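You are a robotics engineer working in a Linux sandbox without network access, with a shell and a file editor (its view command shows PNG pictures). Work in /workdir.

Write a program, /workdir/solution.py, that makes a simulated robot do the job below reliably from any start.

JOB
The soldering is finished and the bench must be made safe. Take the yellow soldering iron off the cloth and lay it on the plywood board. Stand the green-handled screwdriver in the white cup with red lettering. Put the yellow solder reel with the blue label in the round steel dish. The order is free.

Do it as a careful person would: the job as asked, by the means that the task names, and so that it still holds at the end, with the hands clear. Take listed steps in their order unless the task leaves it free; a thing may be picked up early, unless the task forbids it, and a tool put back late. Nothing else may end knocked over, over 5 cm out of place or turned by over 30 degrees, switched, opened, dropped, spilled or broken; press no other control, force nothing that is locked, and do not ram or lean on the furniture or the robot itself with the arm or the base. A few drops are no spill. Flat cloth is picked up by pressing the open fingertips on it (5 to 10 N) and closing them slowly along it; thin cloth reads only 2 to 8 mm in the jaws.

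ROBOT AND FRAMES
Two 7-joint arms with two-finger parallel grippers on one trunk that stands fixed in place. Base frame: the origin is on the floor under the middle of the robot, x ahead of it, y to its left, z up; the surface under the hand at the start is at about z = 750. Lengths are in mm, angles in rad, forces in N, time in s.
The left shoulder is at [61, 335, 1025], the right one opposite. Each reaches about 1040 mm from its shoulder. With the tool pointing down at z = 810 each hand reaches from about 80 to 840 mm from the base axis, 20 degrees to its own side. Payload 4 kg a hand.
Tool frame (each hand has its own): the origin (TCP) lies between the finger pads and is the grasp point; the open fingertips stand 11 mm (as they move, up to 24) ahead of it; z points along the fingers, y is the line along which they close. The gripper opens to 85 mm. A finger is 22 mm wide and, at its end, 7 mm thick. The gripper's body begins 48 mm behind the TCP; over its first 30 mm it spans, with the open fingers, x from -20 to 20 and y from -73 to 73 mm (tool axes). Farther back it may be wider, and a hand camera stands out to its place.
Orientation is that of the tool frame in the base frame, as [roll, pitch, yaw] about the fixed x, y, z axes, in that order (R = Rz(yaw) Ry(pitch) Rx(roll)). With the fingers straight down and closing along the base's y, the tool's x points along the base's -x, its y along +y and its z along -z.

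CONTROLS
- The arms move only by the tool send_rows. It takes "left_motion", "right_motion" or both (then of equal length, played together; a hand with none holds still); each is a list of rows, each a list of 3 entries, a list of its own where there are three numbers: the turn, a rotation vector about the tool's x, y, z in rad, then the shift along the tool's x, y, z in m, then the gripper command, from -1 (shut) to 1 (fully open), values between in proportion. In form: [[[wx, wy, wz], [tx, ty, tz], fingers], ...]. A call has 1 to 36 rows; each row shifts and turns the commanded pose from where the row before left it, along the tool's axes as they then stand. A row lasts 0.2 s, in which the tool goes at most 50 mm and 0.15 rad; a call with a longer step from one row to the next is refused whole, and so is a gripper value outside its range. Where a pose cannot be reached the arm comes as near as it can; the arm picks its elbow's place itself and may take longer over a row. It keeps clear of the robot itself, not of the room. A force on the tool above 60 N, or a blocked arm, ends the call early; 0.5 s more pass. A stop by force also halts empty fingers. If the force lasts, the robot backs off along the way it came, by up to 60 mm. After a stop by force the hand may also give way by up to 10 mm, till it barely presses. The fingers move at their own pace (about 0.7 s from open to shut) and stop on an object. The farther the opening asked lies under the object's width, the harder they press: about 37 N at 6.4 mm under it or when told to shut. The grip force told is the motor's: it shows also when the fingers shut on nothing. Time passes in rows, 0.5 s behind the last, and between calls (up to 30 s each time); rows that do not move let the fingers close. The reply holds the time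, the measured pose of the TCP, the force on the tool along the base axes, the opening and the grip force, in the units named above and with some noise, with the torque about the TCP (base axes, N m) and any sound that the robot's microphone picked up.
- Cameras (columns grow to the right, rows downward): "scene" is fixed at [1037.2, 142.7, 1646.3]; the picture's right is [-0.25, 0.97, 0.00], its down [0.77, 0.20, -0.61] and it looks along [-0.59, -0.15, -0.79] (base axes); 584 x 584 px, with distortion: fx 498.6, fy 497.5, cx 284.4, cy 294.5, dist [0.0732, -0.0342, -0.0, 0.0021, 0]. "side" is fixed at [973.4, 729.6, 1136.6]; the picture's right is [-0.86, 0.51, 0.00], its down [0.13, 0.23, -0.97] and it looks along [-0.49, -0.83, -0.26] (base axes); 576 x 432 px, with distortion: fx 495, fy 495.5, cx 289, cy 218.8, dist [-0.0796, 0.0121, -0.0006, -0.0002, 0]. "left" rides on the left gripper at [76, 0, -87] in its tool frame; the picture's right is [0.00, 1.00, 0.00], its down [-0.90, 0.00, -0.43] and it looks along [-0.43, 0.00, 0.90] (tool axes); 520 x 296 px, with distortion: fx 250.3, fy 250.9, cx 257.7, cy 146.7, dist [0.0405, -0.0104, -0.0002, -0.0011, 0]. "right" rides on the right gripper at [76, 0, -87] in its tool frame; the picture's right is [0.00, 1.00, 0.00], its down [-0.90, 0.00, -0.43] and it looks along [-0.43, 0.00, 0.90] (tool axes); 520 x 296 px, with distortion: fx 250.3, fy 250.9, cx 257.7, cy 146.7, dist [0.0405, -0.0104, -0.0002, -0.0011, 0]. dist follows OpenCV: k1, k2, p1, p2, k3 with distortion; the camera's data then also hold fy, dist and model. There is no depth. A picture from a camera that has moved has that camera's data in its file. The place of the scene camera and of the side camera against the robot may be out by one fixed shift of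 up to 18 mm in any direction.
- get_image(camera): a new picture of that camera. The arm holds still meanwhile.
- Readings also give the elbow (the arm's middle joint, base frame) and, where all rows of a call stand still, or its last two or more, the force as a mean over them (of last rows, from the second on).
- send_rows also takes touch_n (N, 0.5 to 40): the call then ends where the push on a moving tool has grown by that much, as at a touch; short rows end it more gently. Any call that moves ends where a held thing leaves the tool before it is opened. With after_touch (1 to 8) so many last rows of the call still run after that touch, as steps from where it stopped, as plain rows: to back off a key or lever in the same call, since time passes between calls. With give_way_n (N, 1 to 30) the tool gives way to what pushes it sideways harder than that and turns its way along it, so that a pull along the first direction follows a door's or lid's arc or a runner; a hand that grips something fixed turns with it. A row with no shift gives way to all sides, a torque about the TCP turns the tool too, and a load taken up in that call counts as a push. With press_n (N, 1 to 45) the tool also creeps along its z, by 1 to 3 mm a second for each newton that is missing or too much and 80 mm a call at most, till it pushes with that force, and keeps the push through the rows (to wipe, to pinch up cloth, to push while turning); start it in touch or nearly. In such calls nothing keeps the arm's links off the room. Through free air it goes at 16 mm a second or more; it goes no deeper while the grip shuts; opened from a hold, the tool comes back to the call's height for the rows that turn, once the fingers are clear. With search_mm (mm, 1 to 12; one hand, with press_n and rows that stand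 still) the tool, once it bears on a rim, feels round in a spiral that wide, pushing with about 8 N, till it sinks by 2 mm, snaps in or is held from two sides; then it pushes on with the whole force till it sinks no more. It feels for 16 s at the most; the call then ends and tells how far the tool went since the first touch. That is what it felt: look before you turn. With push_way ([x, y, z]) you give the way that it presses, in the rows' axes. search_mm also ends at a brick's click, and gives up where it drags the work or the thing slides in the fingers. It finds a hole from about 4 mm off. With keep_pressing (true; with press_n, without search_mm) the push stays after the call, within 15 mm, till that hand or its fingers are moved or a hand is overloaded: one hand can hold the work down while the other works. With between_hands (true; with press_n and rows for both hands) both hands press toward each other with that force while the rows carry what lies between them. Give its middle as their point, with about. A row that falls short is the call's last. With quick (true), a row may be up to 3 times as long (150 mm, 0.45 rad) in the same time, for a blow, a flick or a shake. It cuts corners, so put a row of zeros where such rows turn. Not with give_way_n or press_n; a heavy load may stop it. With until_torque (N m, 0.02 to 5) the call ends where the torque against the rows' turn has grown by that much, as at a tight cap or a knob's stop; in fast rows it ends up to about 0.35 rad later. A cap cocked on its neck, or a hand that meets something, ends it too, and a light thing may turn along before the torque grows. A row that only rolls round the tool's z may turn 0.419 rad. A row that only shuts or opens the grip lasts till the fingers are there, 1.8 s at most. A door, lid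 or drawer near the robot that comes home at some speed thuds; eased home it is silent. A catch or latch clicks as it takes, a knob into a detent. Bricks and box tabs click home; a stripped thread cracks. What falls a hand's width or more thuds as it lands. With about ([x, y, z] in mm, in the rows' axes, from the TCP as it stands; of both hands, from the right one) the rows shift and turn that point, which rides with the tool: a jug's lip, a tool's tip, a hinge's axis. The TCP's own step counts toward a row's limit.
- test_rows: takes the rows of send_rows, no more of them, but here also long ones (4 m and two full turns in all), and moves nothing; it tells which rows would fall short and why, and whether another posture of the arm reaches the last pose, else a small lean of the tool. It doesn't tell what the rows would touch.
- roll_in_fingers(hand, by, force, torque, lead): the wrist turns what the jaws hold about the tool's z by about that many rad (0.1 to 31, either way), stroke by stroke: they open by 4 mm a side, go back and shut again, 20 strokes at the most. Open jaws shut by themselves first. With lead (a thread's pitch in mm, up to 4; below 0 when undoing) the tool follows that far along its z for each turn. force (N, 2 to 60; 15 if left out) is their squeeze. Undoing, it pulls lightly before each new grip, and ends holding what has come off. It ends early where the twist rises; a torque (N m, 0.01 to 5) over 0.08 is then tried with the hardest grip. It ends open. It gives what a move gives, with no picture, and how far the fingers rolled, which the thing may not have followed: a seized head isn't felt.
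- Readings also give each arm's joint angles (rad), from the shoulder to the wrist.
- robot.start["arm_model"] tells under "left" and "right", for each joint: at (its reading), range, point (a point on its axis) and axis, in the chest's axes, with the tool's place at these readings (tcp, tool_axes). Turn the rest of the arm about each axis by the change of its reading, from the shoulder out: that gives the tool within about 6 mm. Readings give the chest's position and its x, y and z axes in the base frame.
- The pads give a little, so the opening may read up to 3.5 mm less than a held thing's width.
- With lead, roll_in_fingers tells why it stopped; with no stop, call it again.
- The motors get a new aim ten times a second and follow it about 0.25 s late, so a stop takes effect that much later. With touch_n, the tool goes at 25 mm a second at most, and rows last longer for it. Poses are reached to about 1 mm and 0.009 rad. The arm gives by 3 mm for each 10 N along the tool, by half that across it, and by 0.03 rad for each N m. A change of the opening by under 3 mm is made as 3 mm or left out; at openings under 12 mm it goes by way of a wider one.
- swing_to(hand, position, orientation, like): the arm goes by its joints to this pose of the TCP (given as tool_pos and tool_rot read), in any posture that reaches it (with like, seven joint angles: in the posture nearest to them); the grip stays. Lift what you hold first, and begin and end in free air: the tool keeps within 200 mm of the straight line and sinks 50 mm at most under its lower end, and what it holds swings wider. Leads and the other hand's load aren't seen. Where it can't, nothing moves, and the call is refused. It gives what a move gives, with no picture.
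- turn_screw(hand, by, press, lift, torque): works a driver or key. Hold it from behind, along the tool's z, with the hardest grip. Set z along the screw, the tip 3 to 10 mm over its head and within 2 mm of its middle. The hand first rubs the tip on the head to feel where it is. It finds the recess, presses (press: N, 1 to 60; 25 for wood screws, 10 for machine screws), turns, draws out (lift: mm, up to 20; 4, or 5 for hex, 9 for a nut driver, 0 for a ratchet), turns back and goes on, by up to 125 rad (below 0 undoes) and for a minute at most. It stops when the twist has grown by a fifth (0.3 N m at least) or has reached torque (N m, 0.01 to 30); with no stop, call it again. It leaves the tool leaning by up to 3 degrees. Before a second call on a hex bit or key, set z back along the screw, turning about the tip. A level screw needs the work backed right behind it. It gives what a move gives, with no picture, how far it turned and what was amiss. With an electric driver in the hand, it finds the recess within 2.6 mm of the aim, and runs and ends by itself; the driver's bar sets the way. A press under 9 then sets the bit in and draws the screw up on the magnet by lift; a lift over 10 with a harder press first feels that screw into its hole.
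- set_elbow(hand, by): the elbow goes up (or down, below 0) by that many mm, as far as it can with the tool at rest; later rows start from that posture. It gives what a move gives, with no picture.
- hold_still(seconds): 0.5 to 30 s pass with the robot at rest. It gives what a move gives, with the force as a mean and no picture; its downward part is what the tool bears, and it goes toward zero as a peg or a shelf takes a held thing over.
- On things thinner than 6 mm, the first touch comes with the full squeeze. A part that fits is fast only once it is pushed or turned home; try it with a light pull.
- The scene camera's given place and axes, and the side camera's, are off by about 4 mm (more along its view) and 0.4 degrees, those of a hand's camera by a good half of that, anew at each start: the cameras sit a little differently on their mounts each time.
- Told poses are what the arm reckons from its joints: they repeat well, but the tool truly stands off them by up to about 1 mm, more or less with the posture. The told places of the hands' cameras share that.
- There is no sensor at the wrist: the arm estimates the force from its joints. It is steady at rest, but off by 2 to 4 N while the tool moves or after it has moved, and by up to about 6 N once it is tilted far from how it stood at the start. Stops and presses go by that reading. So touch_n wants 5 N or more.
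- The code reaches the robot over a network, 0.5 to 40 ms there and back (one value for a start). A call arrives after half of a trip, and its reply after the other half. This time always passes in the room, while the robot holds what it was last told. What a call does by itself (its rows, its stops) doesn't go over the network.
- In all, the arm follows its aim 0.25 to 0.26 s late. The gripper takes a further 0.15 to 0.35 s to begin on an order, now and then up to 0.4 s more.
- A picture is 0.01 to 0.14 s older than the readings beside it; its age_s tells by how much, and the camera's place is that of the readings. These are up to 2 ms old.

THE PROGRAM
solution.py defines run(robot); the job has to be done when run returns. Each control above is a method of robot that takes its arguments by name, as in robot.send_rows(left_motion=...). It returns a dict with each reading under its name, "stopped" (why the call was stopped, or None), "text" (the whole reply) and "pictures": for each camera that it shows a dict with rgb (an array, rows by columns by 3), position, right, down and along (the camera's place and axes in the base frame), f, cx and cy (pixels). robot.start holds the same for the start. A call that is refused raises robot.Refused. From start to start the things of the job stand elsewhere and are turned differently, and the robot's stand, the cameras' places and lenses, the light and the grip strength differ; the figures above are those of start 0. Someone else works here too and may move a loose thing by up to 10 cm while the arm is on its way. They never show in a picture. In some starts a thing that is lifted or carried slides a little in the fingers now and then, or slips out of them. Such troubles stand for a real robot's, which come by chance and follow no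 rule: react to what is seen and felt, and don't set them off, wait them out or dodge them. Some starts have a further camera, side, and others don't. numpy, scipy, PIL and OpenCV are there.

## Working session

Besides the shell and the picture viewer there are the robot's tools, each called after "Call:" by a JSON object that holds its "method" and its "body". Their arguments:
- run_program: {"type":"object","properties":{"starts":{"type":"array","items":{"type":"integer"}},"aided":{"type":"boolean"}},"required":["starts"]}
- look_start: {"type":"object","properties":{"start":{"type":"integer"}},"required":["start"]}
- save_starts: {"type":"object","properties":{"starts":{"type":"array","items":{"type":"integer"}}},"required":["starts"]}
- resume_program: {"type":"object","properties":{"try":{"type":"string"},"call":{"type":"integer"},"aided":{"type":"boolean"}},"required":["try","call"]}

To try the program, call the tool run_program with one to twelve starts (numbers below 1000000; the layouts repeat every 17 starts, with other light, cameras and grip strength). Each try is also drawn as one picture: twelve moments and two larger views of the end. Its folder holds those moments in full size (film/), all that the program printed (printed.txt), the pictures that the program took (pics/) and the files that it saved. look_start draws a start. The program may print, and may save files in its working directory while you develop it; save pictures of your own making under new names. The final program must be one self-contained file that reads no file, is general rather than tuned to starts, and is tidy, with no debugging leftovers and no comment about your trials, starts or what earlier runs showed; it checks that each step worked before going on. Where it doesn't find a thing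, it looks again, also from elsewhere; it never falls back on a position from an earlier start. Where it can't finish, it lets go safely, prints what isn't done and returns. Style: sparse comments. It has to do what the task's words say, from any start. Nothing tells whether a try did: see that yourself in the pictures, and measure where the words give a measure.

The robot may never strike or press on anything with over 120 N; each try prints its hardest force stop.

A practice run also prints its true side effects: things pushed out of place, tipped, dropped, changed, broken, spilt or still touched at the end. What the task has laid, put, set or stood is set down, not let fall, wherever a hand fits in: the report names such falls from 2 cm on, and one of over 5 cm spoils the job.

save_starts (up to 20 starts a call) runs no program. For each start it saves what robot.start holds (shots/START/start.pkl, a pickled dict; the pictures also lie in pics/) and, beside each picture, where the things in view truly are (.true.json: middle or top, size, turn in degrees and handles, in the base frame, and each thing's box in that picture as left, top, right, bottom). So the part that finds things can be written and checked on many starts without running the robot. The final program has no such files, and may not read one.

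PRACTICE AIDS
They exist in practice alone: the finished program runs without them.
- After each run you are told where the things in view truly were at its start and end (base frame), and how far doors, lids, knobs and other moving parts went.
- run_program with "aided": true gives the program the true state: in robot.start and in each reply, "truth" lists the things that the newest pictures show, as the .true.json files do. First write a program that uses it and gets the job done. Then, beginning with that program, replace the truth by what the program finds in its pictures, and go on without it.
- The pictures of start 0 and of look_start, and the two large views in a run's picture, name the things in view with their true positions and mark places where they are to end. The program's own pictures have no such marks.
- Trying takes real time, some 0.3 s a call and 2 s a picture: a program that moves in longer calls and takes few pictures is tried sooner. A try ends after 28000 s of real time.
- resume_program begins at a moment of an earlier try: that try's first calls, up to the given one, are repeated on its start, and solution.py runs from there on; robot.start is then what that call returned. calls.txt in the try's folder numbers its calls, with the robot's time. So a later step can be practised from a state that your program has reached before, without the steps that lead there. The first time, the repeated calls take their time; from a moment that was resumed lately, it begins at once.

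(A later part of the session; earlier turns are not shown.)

```bash
cd /workdir && wc -l src/*.py && cat src/a_head.py && cat src/c_move.py
```

```text
   77 src/a_head.py
  219 src/b_see.py
  242 src/c_move.py
  465 src/d_job.py
 1003 total
"""Makes the soldering bench safe: iron on the board, reel in the dish, screwdriver in the cup.

Lengths are in mm and angles in rad, in the robot's base frame unless a name says otherwise.
"""
from collections import namedtuple

import cv2
import numpy as np
from scipy.spatial.transform import Rotation

TABLE = 750.0
OVER_ALL = TABLE + 125
BENCH_MIDDLE, BENCH_HALF = np.array([570.0, 40.0]), np.array([420.0, 640.0])
X, Y, UP = np.eye(3)


class Trouble(Exception):
    """A step did not work out."""


def unit(v):
    return np.asarray(v, float) / np.linalg.norm(v)


def heading(yaw):
    return np.array([np.cos(yaw), np.sin(yaw), 0.0])


def turn(axis, angle):
    return Rotation.from_rotvec(np.asarray(axis, float) * angle).as_matrix()


def wrap(angle):
    return (angle + np.pi) % (2 * np.pi) - np.pi


def ramp(x, zero, one):
    return np.clip((x - zero) / (one - zero), 0, 1)


def apart(p, q):
    return float(np.linalg.norm(np.subtract(p[:2], q[:2])))


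def angles(count):
    return np.arange(count) * 2 * np.pi / count


class Pose(namedtuple("Pose", "pos rot")):
    def __matmul__(self, other):
        return Pose(self.place(other.pos), self.rot @ other.rot)

    def place(self, points):
        return self.pos + np.asarray(points, float) @ self.rot.T

    def inverse(self):
        return Pose(-self.pos @ self.rot, self.rot.T)

    def moved(self, shift):
        return Pose(self.pos + shift, self.rot)

    def back(self, distance):
        return self.moved(-distance * self.rot[:, 2])

    def at_least(self, height):
        return self.moved(UP * max(height - self.pos[2], 0))

    def angle_to(self, other):
        return float(Rotation.from_matrix(self.rot.T @ other.rot).magnitude())


class Found(namedtuple("Found", "pos yaw score grow")):
    @property
    def frame(self):
        return Pose(self.pos, turn(UP, self.yaw))


# ---------------------------------------------------------------- moving

CAMERA = np.array([76.0, 0.0, -87.0])
SIGHT = unit([-0.2, 0.0, 0.98])
POST = (0.0, 0.0, 35.0, np.inf)


def down(yaw):
    """Fingers straight down, with the camera on the side that yaw points to."""
    return turn(UP, yaw) @ np.diag([1.0, -1.0, -1.0])


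def tips_ahead(opening):
    return np.sqrt(57.15 ** 2 - (opening / 2 - 5.5) ** 2) - 32.5


def finger_parts(opening):
    """Corners of convex bodies, in the tool frame, that cover the fingers."""
    half, tip = opening / 2, tips_ahead(opening)
    pad = [(half - 1, tip + 1), (half + 8, tip + 1), (half - 1, tip - 38), (half + 12, tip - 38)]
    link = [(half - 1, tip - 34), (half + 22, tip - 38), (0.5 * half + 55, -60), (8, -60)]
    return [[(x, side * y, z) for y, z in part for x in (-depth, depth)]
            for part, depth in ((pad, 12), (link, 20)) for side in (1, -1)]


def hand_balls(opening):
    """Balls (x, y, z, radius) in the tool frame that stand for the hand."""
    half, tip = opening / 2, tips_ahead(opening)
    finger = [(half + 3, tip - 12, 12), (half + 9, tip - 38, 18), (0.5 * half + 30, -55, 24)]
    body = [(-85, 42), (-135, 45), (-190, 50), (-250, 50), (-310, 60)]
    fittings = [(*CAMERA, 30), (60, 25, -152, 25), (60, -25, -152, 25), (-42, 0, -92, 22)]
    return np.array([(0, side * y, z, r) for y, z, r in finger for side in (1, -1)]
                    + [(0, 0, z, r) for z, r in body] + fittings)


def gap(balls, obstacles):
    """The least distance between balls and upright cylinders (x, y, radius, top)."""
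    cylinders = np.array(obstacles)[:, None]
    beside = np.linalg.norm(balls[:, :2] - cylinders[..., :2], axis=-1) - cylinders[..., 2]
    above = balls[:, 2] - cylinders[..., 3]
    return float((np.hypot(beside.clip(0), above.clip(0)) - balls[:, 3]).min())


def tilt_and_yaw(rot):
    axis = np.cross(-UP, rot[:, 2])
    tilt = axis * np.arctan2(np.linalg.norm(axis), -rot[2, 2]) / max(np.linalg.norm(axis), 1e-9)
    ahead = turn(tilt, -1)[:2] @ rot[:, 0]
    return tilt, np.arctan2(ahead[1], ahead[0])


def between(start, end, step, long_way=False):
    """Poses along the straight way, at most step apart; the hand turns about the vertical the short or long way."""
    (tilt, yaw), (end_tilt, end_yaw) = tilt_and_yaw(start.rot), tilt_and_yaw(end.rot)
    spin = wrap(end_yaw - yaw)
    if long_way:
        spin -= np.copysign(2 * np.pi, spin)
    turning = (abs(spin) + np.linalg.norm(end_tilt - tilt)) / min(0.13, 0.006 * step)
    count = int(max(np.linalg.norm(end.pos - start.pos) / step, turning)) + 1
    return [Pose(start.pos + t * (end.pos - start.pos), turn(tilt + t * (end_tilt - tilt), 1) @ down(yaw + t * spin))
            for t in np.arange(1, count + 1) / count]


Posture = namedtuple("Posture", "joints elbow wrist")


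class Arm:
    def __init__(self, robot, side):
        self.robot, self.side, self.sign = robot, side, 1 if side == "left" else -1
        model = robot.start["arm_model"][side]
        shoulder, elbow, wrist = np.array(model["point"])[[1, 3, 5]]
        self.shoulder = shoulder + robot.start["chest position"]
        self.upper, self.fore, self.hand = np.linalg.norm([elbow - shoulder, wrist - elbow, model["tcp"] - wrist], axis=1)
        self.limits = np.array(model["range"])[:, 1]
        self.home = Pose(np.array([330.0, 480.0 * self.sign, TABLE + 360]), down(np.pi / 2 * self.sign))
        self.opening = 85.0
        self.load = None
        self.read(robot.start)

    def read(self, reply):
        rot = Rotation.from_euler("xyz", reply[f"{self.side}_tool_rot"]).as_matrix()
        self.pose = Pose(np.array(reply[f"{self.side}_tool_pos"], float), rot)
        self.width = reply[f"{self.side}_width"]
        self.elbow = np.array(reply[f"{self.side}_elbow"], float)

    def view(self):
        view = View(self.robot.get_image(camera=self.side)["pictures"][self.side])
        for part in finger_parts(self.width):
            view.hide(self.pose.place(part))
        return view

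    def posture(self, pose):
        """How the arm reaches a pose with its elbow up; None if it does not."""
        wrist = pose.back(self.hand).pos
        span = np.linalg.norm(wrist - self.shoulder)
        if not 245 < span < self.upper + self.fore - 1:
            return None
        line = (wrist - self.shoulder) / span
        foot = (span ** 2 + self.upper ** 2 - self.fore ** 2) / (2 * span)
        elbow = self.shoulder + foot * line + np.sqrt(self.upper ** 2 - foot ** 2) * unit(UP - line * line[2])
        upper, fore = unit(elbow - self.shoulder), unit(wrist - elbow)
        q1, q4 = np.arctan2(line[1], line[0]), np.arccos(upper @ fore)
        q2 = np.arctan2(upper @ heading(q1), upper[2])
        rest = (turn(UP, q1) @ turn(Y, q2 + q4)).T @ pose.rot @ turn(UP, np.pi)
        q5, q6 = np.arctan2(rest[1, 2], rest[0, 2]), np.arccos(rest[2, 2].clip(-1, 1))
        q7 = np.arctan2(rest[2, 1], -rest[2, 0])
        joints = np.array([-self.sign * q1, q2, 0, q4, self.sign * q5, q6, self.sign * q7])
        return Posture(joints, elbow, wrist) if (np.abs(joints) < self.limits - 0.02).all() else None

    def balls(self, pose, opening=None):
        balls = hand_balls(self.width if opening is None else opening)
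        if self.load is not None:
            balls = np.r_[balls, self.load]
        return np.c_[pose.place(balls[:, :3]), balls[:, 3]]

    def clearance(self, pose, posture, obstacles, opening=None):
        forearm = np.linspace(np.r_[posture.elbow, 55], np.r_[posture.wrist, 50], 5)
        trunk = [POST] + [(self.shoulder[0], y, 60, self.shoulder[2] + 70) for y in self.shoulder[1] * np.array([1, -1])]
        return gap(np.r_[self.balls(pose, opening), forearm], trunk + obstacles)

    def effort(self, pose, obstacles, opening=None):
        """A cost that grows as a pose comes near the arm's limits or an obstacle; infinite if it can't be taken."""
        posture = self.posture(pose)
        if posture is None:
            return np.inf
        _, _, _, q4, q5, q6, q7 = np.abs(posture.joints)
        room = self.clearance(pose, posture, obstacles, opening)
        if room < 6 or q5 > 2.0 or q6 < 0.3 or q7 > 2.85:
            return np.inf
        strains = ramp(np.array([q4, q4, q5, q6, q6, q7, room]), np.array([0.7, 2.0, 0.8, 0.8, 1.7, 1.5, 50]),
                       np.array([0.1, 2.5, 2.0, 0.3, 2.0, 2.85, 6]))
        return float((strains ** 2).sum())

    def send(self, rows, **options):
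        """Plays rows; tells whether a touch ended them."""
        for first in range(0, len(rows), 36):
            reply = self.robot.send_rows(**{f"{self.side}_motion": rows[first:first + 36]}, **options)
            self.read(reply)
            stopped = reply["stopped"] or ""
            if self.load is not None and self.width < 6:
                self.load = None
                raise Trouble("it slipped out of the fingers")
            if "as much as was asked" in stopped:
                return True
            if stopped:
                raise Trouble(stopped)
        return False

    def follow(self, poses, **options):
        steps = [before.inverse() @ after for before, after in zip([self.pose] + poses, poses)]
        return self.send([[Rotation.from_matrix(step.rot).as_rotvec().tolist(), (step.pos / 1000).tolist(),
                           self.opening / 42.5 - 1] for step in steps], **options)

    def glide(self, goal, step=15.0):
        self.follow(between(self.pose, goal, step))

    def creep(self, goal):
        if self.follow(between(self.pose, goal, 5.0), touch_n=8):
            raise Trouble("the hand met something on its way")

    def feel(self, goal, slow_for):
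        """Goes toward a pose, the last part slowly; tells whether a touch stopped it."""
        way = goal.pos - self.pose.pos
        slow_from = goal.moved(-way * min(slow_for / np.linalg.norm(way), 0.9))
        return self.follow(between(self.pose, slow_from, 4.0) + between(slow_from, goal, 1.5), touch_n=6)

    def press(self, force):
        self.follow([self.pose] * 8, press_n=force)

    def fingers(self, opening):
        self.opening = float(opening)
        self.follow([self.pose])

    def open(self):
        if self.opening < 85:
            self.fingers(85)

    def route(self, goal, obstacles, floor):
        """The lowest way up, across and down that keeps the hand and its load over floor and off the obstacles."""
        step = 40.0 if self.load is None else 20.0
        for height in np.arange(min(self.pose.pos[2], goal.pos[2]), TABLE + 400, 20):
            start, end = self.pose.at_least(height), goal.at_least(height)
            for long_way in (False, True):
                across = between(start, end, step, long_way)
                if self.is_free([start] + across, obstacles, floor):
                    return between(self.pose, start, step / 2) + across + between(end, goal, step / 2)
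        return None

    def is_free(self, poses, obstacles, floor):
        before = None
        for pose in poses:
            posture, balls = self.posture(pose), self.balls(pose)
            if posture is None or (balls[:, 2] - balls[:, 3]).min() < floor:
                return False
            if before is not None and np.abs(posture.joints - before.joints).max() > 0.6:
                return False
            if self.clearance(pose, posture, obstacles) < 5:
                return False
            before = posture
        return True

    def is_at(self, goal):
        return np.linalg.norm(self.pose.pos - goal.pos) < 12 and self.pose.angle_to(goal) < 0.08

    def travel(self, goal, obstacles, floor=OVER_ALL):
        way = self.route(goal, obstacles, floor)
        if way:
            self.follow(way)
            if self.is_at(goal):
                return self.raise_elbow()
        high = goal.at_least(self.swing_height())
        self.swing(high if self.posture(high) else goal.back(high.pos[2] - goal.pos[2]))
        self.glide(goal)
        if not self.is_at(goal):
            raise Trouble("the arm did not get there")

    def raise_elbow(self):
        posture = self.posture(self.pose)
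        if posture and posture.elbow[2] - self.elbow[2] > 25:
            self.read(self.robot.set_elbow(hand=self.side, by=float(posture.elbow[2] - self.elbow[2])))

    def swing_height(self):
        return OVER_ALL + (90 if self.load is None else 170)

    def swing(self, goal):
        """Rises, then goes by the joints."""
        high = self.pose.at_least(self.swing_height())
        if high.pos[2] > self.pose.pos[2]:
            self.glide(high if self.posture(high) else self.pose.back(high.pos[2] - self.pose.pos[2]), 25.0)
        posture = self.posture(goal)
        if posture is None:
            raise Trouble("the place is out of reach")
        reply = self.robot.swing_to(hand=self.side, position=goal.pos.tolist(), like=posture.joints.tolist(),
                                    orientation=Rotation.from_matrix(goal.rot).as_euler("xyz").tolist())
        self.read(reply)
        if reply["stopped"]:
            raise Trouble(reply["stopped"])

    def park(self):
        if not self.is_at(self.home):
            self.swing(self.home)
```

```bash
cd /workdir && cat src/d_job.py
```

```text
# ---------------------------------------------------------------- the bench

BULK = {"cup": (50, TABLE + 107), "reel": (28, TABLE + 28), "dish": (34, TABLE + 15)}
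BOARD_HALF, BOARD_HEIGHT = np.array([133.0, 54.0]), 18.0
SWEEP = patch((330, 560, 790), (-450, -150, 150, 450))

Held = namedtuple("Held", "name in_hand taken_at")


def least(options):
    """The (cost, choice) pair with the least cost."""
    return min(options, key=lambda option: option[0], default=(np.inf, None))


def choose(options):
    cost, choice = least(options)
    if not np.isfinite(cost):
        raise Trouble("no arm has a clear way to it")
    return choice


def placed_balls(pose, balls):
    balls = np.array(balls, float)
    return np.c_[pose.place(balls[:, :3]), balls[:, 3]]


class Bench:
    """Finds things, picks them up and sets them down, with one arm at a time."""

    def __init__(self, robot):
        self.robot = robot
        self.arms = [Arm(robot, "left"), Arm(robot, "right")]
        self.known = {}
        self.overview = []
        self.held = None
        self.handled = False

    def obstacles(self, *ignored):
        return [(*found.pos[:2], *BULK[name]) for name, found in self.known.items()
                if name in BULK and name not in ignored]

    def level(self, name, point):
        """The height at which a thing shows if it lies at a point."""
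        board = self.known.get("board")
        if board and name != "board" and (np.abs(board.frame.inverse().place(point)[:2]) < BOARD_HALF).all():
            return SHAPES[name].z + BOARD_HEIGHT
        return SHAPES[name].z

    def use(self, arm):
        if arm is not self.arm:
            self.arm.park()
        self.arm = arm

    def park(self):
        for arm in sorted(self.arms, key=lambda arm: arm is not self.arm):
            arm.park()
            arm.open()

    def survey(self):
        self.park()
        scene = View(self.robot.get_image(camera="scene")["pictures"]["scene"])
        self.overview = [scene] + [arm.view() for arm in self.arms]

    def look_at(self, point, distance, yaws=angles(12)):
        """A picture of a point from a pose that is easy to take, with the camera toward one of the yaws."""
        options = []
        for arm in self.arms:
            inward = np.cross(UP, unit((arm.shoulder - point) * [1, 1, 0]))
            for yaw, lean in patch(yaws, (0.0, 0.25, 0.5, 0.75)):
                rot = turn(inward, lean) @ down(yaw)
                pose = Pose(point - rot @ (CAMERA + distance * SIGHT), rot)
                if pose.pos[2] > OVER_ALL + 20:
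                    options.append((arm.effort(pose, self.obstacles(), 85) + 3 * lean + 0.3 * (arm is not self.arm)
                                    + 0.1 * pose.angle_to(arm.pose), (arm, pose)))
        arm, pose = choose(options)
        self.use(arm)
        arm.open()
        arm.travel(pose, self.obstacles())
        return arm.view()

    def inspect(self, name, guess):
        """Goes to look closely, with a long thing lying across the picture; gives it (or None) and the picture."""
        for _ in range(3):
            across = guess.yaw + np.pi / 2 + patch((0, np.pi), (-0.3, 0, 0.3)).sum(1)
            view = self.look_at(guess.pos, 350 if name == "board" else 260,
                                across if name in ("board", "iron") else angles(12))
            z = self.level(name, guess.pos)
            found = recognise(view, name, guess.pos, z=z, leniency=0.2)
            if found is None:
                break
            if apart(found.pos, guess.pos) < 60 and abs(np.sin(found.yaw - guess.yaw)) < 0.7 + (name == "screwdriver") \
                    and z == self.level(name, found.pos):
                return (found if found.score > SHAPES[name].sure else None), view
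            guess = found
        return None, view

    def guesses(self, name):
        """Places worth a close look: where it last was, what the overview suggests, then all over the bench."""
        if name in self.known:
            yield self.known.pop(name)
        else:
            yield from likely(name, self.overview)[:2]
        self.survey()
        yield from likely(name, self.overview)[:4]
        for spot in SWEEP:
            yield from likely(name, [self.look_at(np.r_[spot, TABLE], 380)], 0.4)[:1]

    def locate(self, name):
        for guess in self.guesses(name):
            try:
                found, _ = self.inspect(name, guess)
            except Trouble:
                continue
            if found:
                self.known[name] = found
                return found
        raise Trouble(f"the {name} was not found")

    def sight(self, name, leniency=0.1):
        """Looks from where the hand is; tells how far the thing has got from where it was last seen."""
        before = self.known[name]
        found = recognise(self.arm.view(), name, before.pos, 120, before.pos[2], leniency)
        if found is None:
            raise Trouble(f"the {name} is no longer in sight")
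        self.known[name] = found
        return apart(found.pos, before.pos) + 40 * abs(wrap(found.yaw - before.yaw))

    def confirm(self, name, tolerance):
        if self.sight(name) > tolerance:
            raise Trouble(f"the {name} has moved")
        return self.known[name]

    def grasp_effort(self, arm, frame, grasp, opening):
        others = [body for body in self.obstacles() if apart(body, frame.pos) > 12]
        return max(arm.effort((frame @ grasp).back(back), others, opening) for back in (0, 50, 110))

    def approach(self, arm, name, grasp, opening):
        """Brings the open hand to just short of a grasp, following the thing by sight; gives the grasp's pose."""
        self.use(arm)
        arm.travel((self.known[name].frame @ grasp).back(110), self.obstacles())
        arm.fingers(opening)
        arm.creep((self.confirm(name, 25).frame @ grasp).back(45))
        pose = self.confirm(name, 12).frame @ grasp
        arm.creep(pose.back(32))
        return pose

    def shut(self, name, widths, balls):
        """Closes the fingers on a thing, given as balls in its own frame; gives the hand's pose in that frame."""
        arm = self.arm
        arm.fingers(0)
        if not widths[0] < arm.width < widths[1]:
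            raise Trouble(f"the fingers missed the {name}")
        in_hand = arm.pose.inverse() @ self.known.pop(name).frame
        in_hand = in_hand.moved(-Y * in_hand.pos[1])
        arm.load = placed_balls(in_hand, balls)
        self.held, self.handled = Held(name, in_hand, arm.pose), True
        return in_hand.inverse()

    def lower(self, pose, above, below):
        """Sets the load down; it has to bear within the given distances from the pose."""
        if not self.arm.feel(pose.moved(-UP * below), above + below):
            raise Trouble("nothing took the load")
        if self.arm.pose.pos[2] > pose.pos[2] + above:
            raise Trouble("the load came down on something")

    def note_parting(self):
        if self.held:
            name, frame = self.held.name, self.arm.pose @ self.held.in_hand
            yaw = np.arctan2(frame.rot[1, 0], frame.rot[0, 0]) if isinstance(SHAPES[name], Oblong) else 0.0
            self.known[name] = Found(np.r_[frame.pos[:2], self.level(name, frame.pos)], yaw, 0.0, 0.0)
        self.held = self.arm.load = None

    def release(self, slack):
        arm = self.arm
        self.note_parting()
        if slack:
            arm.fingers(min(arm.width + slack, 85))
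        arm.follow(between(arm.pose, arm.pose.back(30), 8.0) + between(arm.pose.back(30), arm.pose.back(100), 20.0))

    def back_off(self):
        """After trouble: puts a load back where it came from and gets the hand clear."""
        arm = self.arm
        if arm.load is not None:
            try:
                arm.travel(self.held.taken_at.moved(UP * 40), self.obstacles(), TABLE + 25)
                arm.feel(self.held.taken_at.moved(-UP * 10), 30)
            except (Trouble, self.robot.Refused):
                if arm.load is not None:
                    arm.feel(arm.pose.moved(UP * (TABLE - arm.pose.pos[2])), 15)
        self.note_parting()
        if arm.pose.pos[2] < OVER_ALL or arm.opening == 0:
            self.release(10 if arm.opening == 0 else 0)


# ---------------------------------------------------------------- the iron

IRON_MIDDLE = np.array([39.0, 18.0, 0.0])
IRON_BALLS = [(x, 0, 0, 12) for x in range(-60, 151, 30)]


def iron_grasps():
    """Across the front of the handle, leaning about its axis as far as reach demands."""
    for lean, yaw in patch(np.radians(np.arange(-40, 41, 2)), (0, np.pi)):
        grasp = Pose(19 * X, turn(X, lean) @ down(yaw)).back(tips_ahead(22) - 7)
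        yield 5 * abs(lean) + (1.0 if yaw == 0 else 0.0), grasp


def lay_iron(bench):
    board = bench.locate("board")
    iron = bench.locate("iron")
    arm, grasp = choose((cost + bench.grasp_effort(arm, iron.frame, grasp, 42), (arm, grasp))
                        for arm in bench.arms for cost, grasp in iron_grasps())
    pose = bench.approach(arm, "iron", grasp, 42)
    if not arm.feel(pose.back(-16), 34):
        raise Trouble("the fingers did not come down beside the handle")
    iron = bench.confirm("iron", 14)
    # Narrower fingers reach deeper when the hand leans, so it presses again before it shuts.
    arm.press(10)
    arm.fingers(27)
    arm.press(10)
    grasp = bench.shut("iron", (17, 27), IRON_BALLS)
    arm.glide(arm.pose.back(12).moved(UP * 12), 5.0)
    spin = turn(UP, iron.yaw + wrap(2 * (board.yaw - iron.yaw)) / 2)
    pose = Pose(np.r_[board.pos[:2], bench.level("iron", board.pos)] - spin @ IRON_MIDDLE, spin) @ grasp
    arm.travel(pose.moved(UP * 25), bench.obstacles(), TABLE + 35)
    bench.lower(pose, 14, 12)
    bench.release(10)


def iron_is_on_board(bench):
    board, view = bench.inspect("board", bench.known["board"])
    iron = board and recognise(view, "iron", board.pos, z=bench.level("iron", board.pos), leniency=0.1)
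    if not iron:
        return False
    bench.known.update(board=board, iron=iron)
    ends = (board.frame.inverse() @ iron.frame).place([-54 * X, 153 * X])
    return bool((np.abs(ends[:, :2]) < BOARD_HALF - [0, 12]).all())


# ---------------------------------------------------------------- the reel

DISH_FLOOR = 2.0


def reel_grasps():
    """From above, with the fingertips high enough on the reel to clear the rim of the dish."""
    return [Pose(UP * (tips_ahead(51) - 11), down(yaw)) for yaw in angles(24)]


def short_of(pose, distance, height):
    """Where a held reel leaves the dish in the camera's sight."""
    return pose.moved(UP * height - distance * pose.rot[:, 0])


def reel_set_down(bench, arm, coming_from):
    """The easiest pose in which to set the reel into the dish, with its cost."""
    inside = Pose(np.r_[bench.known["dish"].pos[:2], SHAPES["reel"].z + DISH_FLOOR], np.eye(3))
    others = bench.obstacles("dish", "reel")
    return least((max(arm.effort(pose, others, 66), arm.effort(short_of(pose, 70, 45), others, 52))
                  + 0.15 * pose.angle_to(coming_from), pose) for pose in (inside @ grasp for grasp in reel_grasps()))


def put_reel(bench):
    if "dish" not in bench.known:
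        bench.locate("dish")
    reel = bench.locate("reel")
    picks = {arm: least((bench.grasp_effort(arm, reel.frame, grasp, 76) + 0.1 * grasp.angle_to(arm.pose), grasp)
                        for grasp in reel_grasps()) for arm in bench.arms}
    arm, grasp = choose((cost + reel_set_down(bench, arm, grasp)[0] + 0.3 * (arm is not bench.arm), (arm, grasp))
                        for arm, (cost, grasp) in picks.items())
    arm.creep(bench.approach(arm, "reel", grasp, 76))
    bench.confirm("reel", 8)
    height = bench.shut("reel", (42, 56), [(0, 0, -13, 15), (0, 0, 0, 26)]).pos[2]
    arm.glide(arm.pose.moved(UP * 35), 8.0)
    for _ in range(4):
        arm.travel(short_of(choose([reel_set_down(bench, arm, arm.pose)]), 70, 45), bench.obstacles(), TABLE + 25)
        view = arm.view()
        guess = bench.known.pop("dish")
        dish = recognise(view, "dish", guess.pos, leniency=0.15)
        if dish is None:
            raise Trouble("the dish is no longer in sight")
        bench.known["dish"] = dish
        if apart(dish.pos, guess.pos) > 20:
            continue
        pose = Pose(np.r_[dish.pos[:2], SHAPES["reel"].z + DISH_FLOOR + height], arm.pose.rot)
        arm.glide(short_of(pose, 48, 30))
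        # Dish and reel are measured in one picture, so that the camera's own error drops out.
        view = arm.view()
        again = recognise(view, "dish", dish.pos, 30, leniency=0.15)
        reel = recognise(view, "reel", arm.pose.pos, 25, arm.pose.pos[2] - height, leniency=0.25)
        if again and reel and apart(again.pos, dish.pos) < 5:
            pose = Pose(np.r_[(arm.pose.pos + again.pos - reel.pos)[:2], pose.pos[2]], arm.pose.rot)
            arm.glide(pose.moved(UP * 22), 10.0)
            bench.lower(pose, 8, 8)
            bench.release(12)
            return
    raise Trouble("the reel could not be lined up with the dish")


def reel_is_in_dish(bench):
    """The reel covers the place where the dish was last seen, and no empty dish stands near."""
    dish = bench.known.get("dish")
    if dish is None or apart(dish.pos, bench.known["reel"].pos) > 60:
        return False
    reel, view = bench.inspect("reel", dish)
    empty = recognise(view, "dish", dish.pos)
    if empty:
        bench.known["dish"] = empty
    return bool(reel) and not empty and apart(reel.pos, dish.pos) < 7


# ---------------------------------------------------------------- the screwdriver

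CAP, BLADE = -33.0 * X, 79.0 * X
SCREWDRIVER_BALLS = [(x, 0, 0, 8) for x in (-25, 0, 25, 50, 75)]
CUP_FLOOR = TABLE + 3
GRASP_TILT, STAND_LEAN = np.radians(30), np.radians(12)


def tilted_grasp():
    """Near the cap, with the fingers pointing toward the blade, so that they can follow it into the cup."""
    rot = turn(Y, -GRASP_TILT) @ down(0)
    return Pose(CAP + 16 * X - 7 * UP - rot @ [-11, 0, tips_ahead(15)], rot)


def upright_grasps():
    return [Pose(UP * (11 * abs(lean) - 7), turn(Y, lean) @ down(yaw)).back(tips_ahead(15))
            for lean, yaw in patch((-0.3, 0.0, 0.3), (0, np.pi))]


def standing(cup, yaw):
    """The screwdriver's frame when it stands in the cup, leaning away from yaw with its cap close to the wall."""
    rot = turn(UP, yaw) @ turn(Y, np.pi / 2 - STAND_LEAN)
    return Pose(np.r_[cup.pos[:2], CUP_FLOOR] - 10 * heading(yaw) - rot @ BLADE, rot)


def before_cup(pose):
    """Where the camera sees the whole rim, on the way to a pose in the cup."""
    return pose.moved(UP * 130 - 75 * unit(pose.rot[:, 2] * [1, 1, 0]))


def way_into_cup(bench, arm, grasp):
    """The easiest side from which to stand the screwdriver in the cup, with its cost."""
    options = []
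    for yaw in angles(24):
        pose = standing(bench.known["cup"], yaw) @ grasp
        stops = pose, pose.moved(UP * 130), before_cup(pose)
        options.append((max(arm.effort(stop, bench.obstacles("cup"), 24) for stop in stops), yaw))
    return least(options)


def take_screwdriver(bench, arm, grasp):
    pose = bench.approach(arm, "screwdriver", grasp, 36)
    if not arm.feel(pose.back(-10), 22) or (pose.inverse() @ arm.pose).pos[2] < -9:
        raise Trouble("the fingers did not come down beside the handle")
    bench.confirm("screwdriver", 10)
    grasp = bench.shut("screwdriver", (10, 19), SCREWDRIVER_BALLS)
    arm.glide(arm.pose.moved(UP * 35), 8.0)
    return grasp


def turn_screwdriver(bench, awkwardness):
    """Lays the screwdriver down again close by, so that it is less awkward to take with a tilted hand."""
    lying = bench.known["screwdriver"]
    arm, grasp = choose((bench.grasp_effort(arm, lying.frame, grasp, 36) + 2 * abs(grasp.rot[0, 2]), (arm, grasp))
                        for arm in bench.arms for grasp in upright_grasps())

    def cost(place):
        off_strip = abs(place.pos[0] - 365) > max(75, abs(lying.pos[0] - 365))
        if off_strip or gap(placed_balls(place.frame, SCREWDRIVER_BALLS), bench.obstacles() + [POST]) < 25:
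            return np.inf
        return (bench.grasp_effort(arm, place.frame, grasp, 36) + awkwardness(place.frame)
                + 0.1 * abs(wrap(place.yaw - lying.yaw)) + 0.004 * apart(place.pos, lying.pos))

    shifts = [np.zeros(3)] + [70 * heading(yaw) for yaw in angles(6)]
    places = [lying._replace(pos=lying.pos + shift, yaw=yaw) for shift in shifts for yaw in angles(18)]
    pose = choose((cost(place), place) for place in places).frame @ take_screwdriver(bench, arm, grasp)
    arm.travel(pose.moved(UP * 30), bench.obstacles(), TABLE + 25)
    bench.lower(pose, 12, 10)
    bench.release(14)


def stand_screwdriver(bench):
    bench.locate("cup")
    bench.locate("screwdriver")
    grasp = tilted_grasp()
    into_cup = {arm: way_into_cup(bench, arm, grasp)[0] for arm in bench.arms}

    def easiest(frame):
        return least((bench.grasp_effort(arm, frame, grasp, 36) + into_cup[arm], arm) for arm in bench.arms)

    if easiest(bench.known["screwdriver"].frame)[0] > min(into_cup.values()) + 1.2:
        turn_screwdriver(bench, lambda frame: easiest(frame)[0])
        bench.locate("screwdriver")
    arm = choose([easiest(bench.known["screwdriver"].frame)])
    grasp = take_screwdriver(bench, arm, grasp)
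    for _ in range(4):
        yaw = choose([way_into_cup(bench, arm, grasp)])
        arm.travel(before_cup(standing(bench.known["cup"], yaw) @ grasp), bench.obstacles(), TABLE + 25)
        if bench.sight("cup", 0.2) > 20:
            continue
        arm.glide((standing(bench.known["cup"], yaw) @ grasp).moved(UP * 130))
        if bench.sight("cup", 0.2) > 15:
            continue
        arm.creep((standing(bench.known["cup"], yaw) @ grasp).moved(UP * 50))
        if bench.sight("cup", 0.2) > 15:
            continue
        pose = standing(bench.known["cup"], yaw) @ grasp
        arm.creep(pose.moved(UP * 30))
        bench.lower(pose, 12, 12)
        bench.release(7)
        return
    raise Trouble("the screwdriver could not be lined up with the cup")


def screwdriver_is_in_cup(bench):
    """Green shows inside the rim, from where the hand is or from one of three sides."""
    point = bench.known["cup"].pos
    if apart(point, bench.known["screwdriver"].pos) > 150:
        return False
    opening = np.concatenate([radius * circle(3 * radius) for radius in range(2, 44, 2)])
    for yaw in (None, *angles(3)):
        view = bench.arm.view() if yaw is None else bench.look_at(point, 260, yaw + np.array([-0.5, 0.0, 0.5]))
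        cup = recognise(view, "cup", point, leniency=0.2)
        if cup and view.share("green", cup.pos[:2] + opening, cup.pos[2]) > 0.012:
            return True
    return False


# ---------------------------------------------------------------- the job

STEPS = [
    ("lay the soldering iron on the plywood board", lay_iron, iron_is_on_board),
    ("put the solder reel in the steel dish", put_reel, reel_is_in_dish),
    ("stand the screwdriver in the cup", stand_screwdriver, screwdriver_is_in_cup),
]


def attempt(bench, action, *args):
    """The action's result; None after trouble, with the hand empty and clear again."""
    try:
        return action(bench, *args)
    except (Trouble, bench.robot.Refused) as trouble:
        print(f"{action.__name__}: {trouble}")
        if action is not Bench.back_off:
            attempt(bench, Bench.back_off)
        return None


def run(robot):
    bench = Bench(robot)
    attempt(bench, Bench.survey)
    attempt(bench, Bench.locate, "cup")
    left_undone = []
    for words, do, is_done in STEPS:
        for _ in range(6):
            bench.handled = False
            attempt(bench, do)
            if bench.handled and attempt(bench, is_done):
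                break
        else:
            left_undone.append(words)
    attempt(bench, Bench.park)
    print("Not done: " + "; ".join(left_undone) if left_undone else "All three things are in their places.")
```

```bash
cd /workdir && cat src/b_see.py && cat dev/shim.py && cat build.sh
```

```text
# ---------------------------------------------------------------- seeing

class View:
    """A picture with its camera, and soft maps of the colours that matter."""

    def __init__(self, picture):
        self.eye = np.array(picture["position"], float)
        self.axes = np.array([picture["right"], picture["down"], picture["along"]], float)
        self.focal = np.array([picture["f"], picture.get("fy", picture["f"])])
        self.centre = np.array([picture["cx"], picture["cy"]])
        self.dist = np.array(picture.get("dist", np.zeros(5)), float)
        rgb = cv2.GaussianBlur(np.asarray(picture["rgb"], np.float32), (0, 0), 0.6) + 4
        r, b = np.log(rgb[..., 0] / rgb[..., 1]), np.log(rgb[..., 2] / rgb[..., 1])
        level = rgb.max(axis=2)
        plain = ramp(np.hypot(r - 0.03, b + 0.02), 0.21, 0.12)
        warm = ramp(r, -0.25, -0.12) * ramp(level, 70, 110)
        glare = ramp(rgb[..., 1], 230, 252)
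        self.maps = {
            "yellow": ramp(b - 0.5 * np.abs(r), -0.40, -0.58) * ramp(r, 0.45, 0.3) * warm,
            "glossy yellow": ramp(0.35 * glare - b - 1.5 * r, 0.18, 0.45) * warm,
            "blue": ramp(b - r, 0.25, 0.6) * ramp(b, 0.05, 0.2) * ramp(level, 60, 90),
            "green": ramp(r, 0.0, -0.22) * ramp(b, -0.08, -0.25) * ramp(level, 25, 45),
            "brown": ramp(r + 0.25 * b, 0.14, 0.24) * ramp(r, 0.8, 0.65) * ramp(b, 0.0, -0.1),
            "steel": ramp(b - r, -0.28, -0.15) * ramp(b - r, 0.45, 0.3) * ramp(level, 45, 70),
            "grey": plain * ramp(level, 55, 85),
            "white": plain * ramp(level, 105, 160),
        }
        self.seen = np.ones(level.shape, np.uint8)

    def pixels(self, points):
        q = (np.asarray(points, float) - self.eye) @ self.axes.T
        depth = np.maximum(q[..., 2], 1e-3)
        x, y = np.clip(q[..., 0] / depth, -1.6, 1.6), np.clip(q[..., 1] / depth, -1.6, 1.6)
        k1, k2, p1, p2, k3 = self.dist
        rr = x * x + y * y
        radial = 1 + rr * (k1 + rr * (k2 + rr * k3))
        return np.stack([x * radial + 2 * p1 * x * y + p2 * (rr + 2 * x * x),
                         y * radial + p1 * (rr + 2 * y * y) + 2 * p2 * x * y], -1) * self.focal + self.centre

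    def hide(self, points):
        """Ignores the part of the picture that a convex body covers."""
        cv2.fillConvexPoly(self.seen, cv2.convexHull(self.pixels(points).round().astype(np.int32)), 0)

    def sample(self, colour, xy, z):
        """The colour map at a 2-d array of places on the level z; NaN where they are not seen."""
        image = np.where(self.seen, self.maps[colour], np.nan).astype(np.float32)
        uv = self.pixels(np.concatenate([xy, np.full(xy.shape[:-1] + (1,), z)], -1)).astype(np.float32)
        return cv2.remap(image, uv, None, cv2.INTER_LINEAR, borderValue=np.nan)

    def share(self, colour, xy, z):
        return float(seen_mean(self.sample(colour, xy[None], z))[0])


def seen_mean(values, unseen=0.0):
    count = np.isfinite(values).sum(-1)
    return np.where(count, np.nansum(values, -1) / np.maximum(count, 1), unseen)


def circle(count):
    return np.c_[np.cos(angles(count)), np.sin(angles(count))]


def patch(xs, ys):
    return np.array([(x, y) for x in xs for y in ys], float)


class Round:
    """An upright round thing, described on the level of its top."""
    yaws = [0.0]
    sides = [slice(None)]

    def __init__(self, colour, z, radius, foot_radius, height, band, sure, marks=()):
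        self.colour, self.z, self.band, self.sure, self.marks = colour, z, band, sure, marks
        self.radius, self.foot_radius, self.height = radius, foot_radius, height
        self.blob, self.fill, self.extent = 2 * radius, 0.08, radius + 45

    def outline(self, view, centres, yaw, z):
        normals = circle(48)
        shrink = self.height / max(view.eye[2] - z + self.height, self.height + 1)
        foot = ((view.eye[:2] - centres) * shrink)[:, None] + normals * self.foot_radius * (1 - shrink)
        beyond = (foot * normals).sum(-1, keepdims=True) > self.radius
        return centres[:, None] + np.where(beyond, foot, normals * self.radius), normals


class Oblong:
    """A long thing seen from above, with a width at its rear and at its front; its yaw points to the front."""
    sides = [slice(0, 16), slice(16, 32)]

    def __init__(self, colour, z, length, widths, band, sure, marks=(), ends=(1, -1)):
        self.colour, self.z, self.band, self.sure, self.marks = colour, z, band, sure, marks
        self.blob, self.fill, self.extent = 0.7 * min(widths), 0.3, 1.5 * min(length, 120)
        self.yaws = angles(60)[:60 // len(ends)]
        edge = list(zip(np.linspace(-0.45, 0.45, 16) * length, np.linspace(*widths, 16) / 2))
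        across = np.linspace(-0.5, 0.5, 6) * (min(widths) - 2 * band)
        self.points = np.array([(x, s * y) for s in (1, -1) for x, y in edge]
                               + [(s * length / 2, y) for s in ends for y in across])
        self.normals = np.array([(0, s) for s in (1, -1) for _ in edge] + [(s, 0) for s in ends for _ in across])

    def outline(self, view, centres, yaw, z):
        spin = turn(UP, yaw)[:2, :2]
        return centres[:, None] + self.points @ spin.T, self.normals @ spin.T


# A mark is a colour, the places where it shows on the thing, and the share of them that is enough.
SHAPES = {
    "iron": Oblong("glossy yellow", TABLE + 12, 108, (18, 24.5), band=4, sure=0.6, ends=(1,),
                   marks=[("yellow", patch(range(-40, 41, 20), (-6, 0, 6)), 0.4),
                          ("steel", patch((115, 125, 135), (-6, -2, 2, 6)), 0.35)]),
    "board": Oblong("brown", TABLE + 16, 266, (108, 108), band=8, sure=0.5,
                    marks=[("brown", patch(range(-100, 101, 40), (-30, 0, 30)), 0.7)]),
    "screwdriver": Oblong("green", TABLE + 7, 50, (13.5, 13.5), band=4, sure=0.6,
                          marks=[("green", patch(range(-20, 21, 8), (0,)), 0.8)]),
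    "cup": Round("white", TABLE + 105, 47.5, 45, 105, band=5, sure=0.65),
    "dish": Round("grey", TABLE + 14, 32.5, 27, 14, band=4, sure=0.7,
                  marks=[("grey", np.r_[20 * circle(8), 10 * circle(4)], 0.8)]),
    "reel": Round("blue", TABLE + 26, 22.5, 0, 0, band=4, sure=0.55,
                  marks=[("blue", 14 * circle(12), 0.4), ("yellow", 24.5 * circle(24), 0.25)]),
}


def match(shape, view, centres, yaw, z, read):
    """How well the shape's colour fills its outline, and nothing round it, at each of the centres."""
    points, normals = shape.outline(view, centres, yaw, z)
    step = read(shape.colour, points - shape.band * normals) - read(shape.colour, points + shape.band * normals)
    weakest = np.min([seen_mean(step[:, side]) for side in shape.sides], axis=0)
    score = (seen_mean(step) + weakest) / 2 * ramp(np.isfinite(step).mean(-1), 0.1, 0.35)
    for colour, places, enough in shape.marks:
        shown = seen_mean(read(colour, centres[:, None] + places @ turn(UP, yaw)[:2, :2].T), 0.7 * enough)
        score *= 0.4 + 0.6 * ramp(shown, 0, enough)
    return score


def refine(shape, view, centre, yaw, z):
    """Pulls the outline onto the colour's edge; also gives by how much the edge lies farther out."""
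    grow = 0.0
    for span in (1.6, 1.1, 0.8):
        points, normals = shape.outline(view, centre[None], yaw, z)
        points = points[0]
        offsets = grow + np.linspace(-span, span, 41) * shape.band
        profile = view.sample(shape.colour, points[:, None] + offsets[:, None] * normals[:, None], z)
        drop = np.maximum(profile[:, :-4] - profile[:, 4:], 0)
        good = np.isfinite(drop).all(1) & (drop.sum(1) > 1.2)
        if good.sum() < 8:
            break
        sharp = drop[good] ** 3
        edge = sharp @ offsets[2:-2] / sharp.sum(1)
        arm, n = (points - centre)[good], normals[good]
        terms = np.c_[n, (arm[:, 0] * n[:, 1] - arm[:, 1] * n[:, 0]) / 50, np.ones(len(n))]
        weight, prior = np.ones(len(n)), np.diag([0.05, 0.05, 0.05 if len(shape.yaws) > 1 else 1e6, 0.5])
        for _ in range(6):
            step = np.linalg.solve(terms.T * weight @ terms + prior, terms.T * weight @ edge)
            weight = 1 / (1 + ((edge - terms @ step) / (0.2 * shape.band)) ** 2)
        centre, yaw, grow = centre + step[:2], yaw + step[2] / 50, step[3]
    return centre, yaw, grow


def blade_way(view, centre, yaw, z):
    """The screwdriver's yaw toward its blade: a white cap lies behind the green grip, a small green cone ahead."""
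    def votes(way):
        ahead = heading(way)[:2]
        return (view.share("green", centre + np.outer(np.arange(36, 41), ahead), z)
                + 0.7 * view.share("white", centre - np.outer(np.arange(27, 33), ahead), z))
    return max(yaw, yaw + np.pi, key=votes)


def search(view, name, near=None, within=140.0, z=None, count=1):
    """The best fits of a thing in the picture, near a place or anywhere on the bench."""
    shape = SHAPES[name]
    z = shape.z if z is None else z
    middle, half = (BENCH_MIDDLE, BENCH_HALF) if near is None else (np.asarray(near)[:2], np.full(2, within))
    cell = shape.band / 3
    axes = [np.arange(m - h - shape.extent, m + h + shape.extent, cell) for m, h in zip(middle, half)]
    grid = np.stack(np.meshgrid(*axes, indexing="ij"), -1)
    plans = {colour: view.sample(colour, grid, z) for colour in {shape.colour, *(mark[0] for mark in shape.marks)}}

    def read(colour, xy):
        index = np.rint((xy - grid[0, 0]) / cell).astype(int)
        return plans[colour][index[..., 0].clip(0, len(axes[0]) - 1), index[..., 1].clip(0, len(axes[1]) - 1)]

    density = cv2.blur(np.nan_to_num(plans[shape.colour]), (int(shape.blob / cell),) * 2)
    centres = grid[::2, ::2][(density[::2, ::2] > shape.fill) & (np.abs(grid[::2, ::2] - middle) <= half).all(-1)]
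    if not len(centres):
        return []
    scores = np.array([match(shape, view, centres, yaw, z, read) for yaw in shape.yaws])
    rank = scores.max(0) - (0 if near is None else 3e-4 * np.linalg.norm(centres - middle, axis=1))
    fits = []
    while len(fits) < count and rank.max() > 0.1:
        j = rank.argmax()
        centre, yaw, grow = refine(shape, view, centres[j], shape.yaws[scores[:, j].argmax()], z)
        if name == "screwdriver":
            yaw = blade_way(view, centre, yaw, z)
        fits.append(Found(np.r_[centre, z], wrap(yaw), float(scores[:, j].max()), float(grow)))
        rank[np.linalg.norm(centres - centres[j], axis=1) < 60] = 0
    return fits


def recognise(view, name, near, within=140.0, z=None, leniency=0.0):
    """The thing, if a close picture shows it beyond doubt; else None."""
    shape = SHAPES[name]
    for fit in search(view, name, near, within, z):
        if fit.score > shape.sure - leniency and abs(fit.grow) < 0.8 * shape.band:
            return fit
    return None


def likely(name, views, least_score=0.2):
    """Where distant pictures suggest the thing is, the places they agree on first."""
    fits = [fit for view in views for fit in search(view, name, count=3) if fit.score > least_score]

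    def support(fit):
        return sum(other.score ** 2 for other in fits if apart(fit.pos, other.pos) < 50), fit.score

    guesses = []
    for fit in sorted(fits, key=support, reverse=True):
        if all(apart(fit.pos, guess.pos) > 60 for guess in guesses):
            guesses.append(fit)
    return guesses




# ---- development logging
import time as _time, pickle as _pickle, traceback as _tb
np.set_printoptions(precision=1, suppress=True, linewidth=220)
_log = open("log.txt", "w"); _state = {"clock": 0, "n": 0, "views": []}
def _say(*a): print(f"{_state['clock']:6.1f}", *a, file=_log, flush=True)
class _Robot:
    def __init__(s, r): s.r = r; s.start = r.start; s.Refused = r.Refused
    def __getattr__(s, name):
        def call(**kw):
            _state["n"] += 1
            rep = getattr(s.r, name)(**kw)
            _state["clock"] = rep.get("clock", _state["clock"])
            if name == "get_image":
                _state["pic"] = (_state["n"], kw["camera"], rep["pictures"][kw["camera"]], rep.get("truth"))
                tr = {t["name"]: t for t in rep.get("truth") or []}
                now = {k: f"{k.split()[-1]}{[int(c) for c in tr[k]['centre']]}@{tr[k]['yaw']:.0f}t{tr[k]['tilt']}" for k in ('soldering iron','plywood work board','green screwdriver','white tool cup','solder reel','steel parts dish') if k in tr}
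                ch = [v for k, v in now.items() if _state.get(k) != v]; _state.update(now)
                if ch: _say(f"#{_state['n']} TRUE", *ch)
            else:
                h = kw.get("hand") or ("left" if "left_motion" in kw else "right")
                _say(f"#{_state['n']}", name, h, len(kw.get(h + "_motion", [])), {k: v for k, v in kw.items() if k in ("touch_n", "press_n", "by")} or "", np.array(rep[h + "_tool_pos"]), "F", np.array(rep[h + "_ft_force"]), "w", rep[h + "_width"], "q", " ".join(f"{q:.2f}" for q in rep[h + "_joint angles"]), (rep["stopped"] or "")[:90])
            return rep
        return call
_view = Arm.view
def _v(self):
    v = _view(self); v.tag = _state["n"]
    _state["views"].append(dict(n=_state["n"], side=self.side, pic=_state["pic"][2], truth=_state["pic"][3], pos=self.pose.pos, rot=self.pose.rot, width=self.width, asks=[]))
    v.rec = _state["views"][-1]
    return v
Arm.view = _v
_search = search
def search(view, name, near=None, within=140.0, z=None, count=1):
    t = _time.process_time(); out = _search(view, name, near, within, z, count)
    if hasattr(view, "rec"): view.rec["asks"].append((name, None if near is None else np.array(near), within, z, [tuple(f) for f in out]))
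    _say("   see", getattr(view, "tag", "fixed"), name, *[f"{f.pos[:2]}@{np.degrees(f.yaw):.0f} s{f.score:.2f} g{f.grow:.1f}" for f in out], f"({_time.process_time()-t:.1f}s)")
    return out
_attempt = attempt
def attempt(bench, action, *args):
    _say("==", action.__name__, *args); out = _attempt(bench, action, *args); _say("== ->", action.__name__, out if isinstance(out, bool) else ""); return out
_print = print
def print(*a, **k):
    if "file" not in k: _say("PRINT", *a)
    _print(*a, **k)
_run = run
def run(robot):
    try: _run(_Robot(robot))
    except Exception: _say(_tb.format_exc()); raise
    finally:
        for v in _state["views"]: v["pic"] = dict(v["pic"])
        _pickle.dump(_state["views"], open("views.pkl", "wb"))
#!/bin/sh
cd /workdir
cat src/*.py > solution.py
[ "$1" = final ] || cat dev/shim.py >> solution.py
python3 -m py_compile solution.py
```

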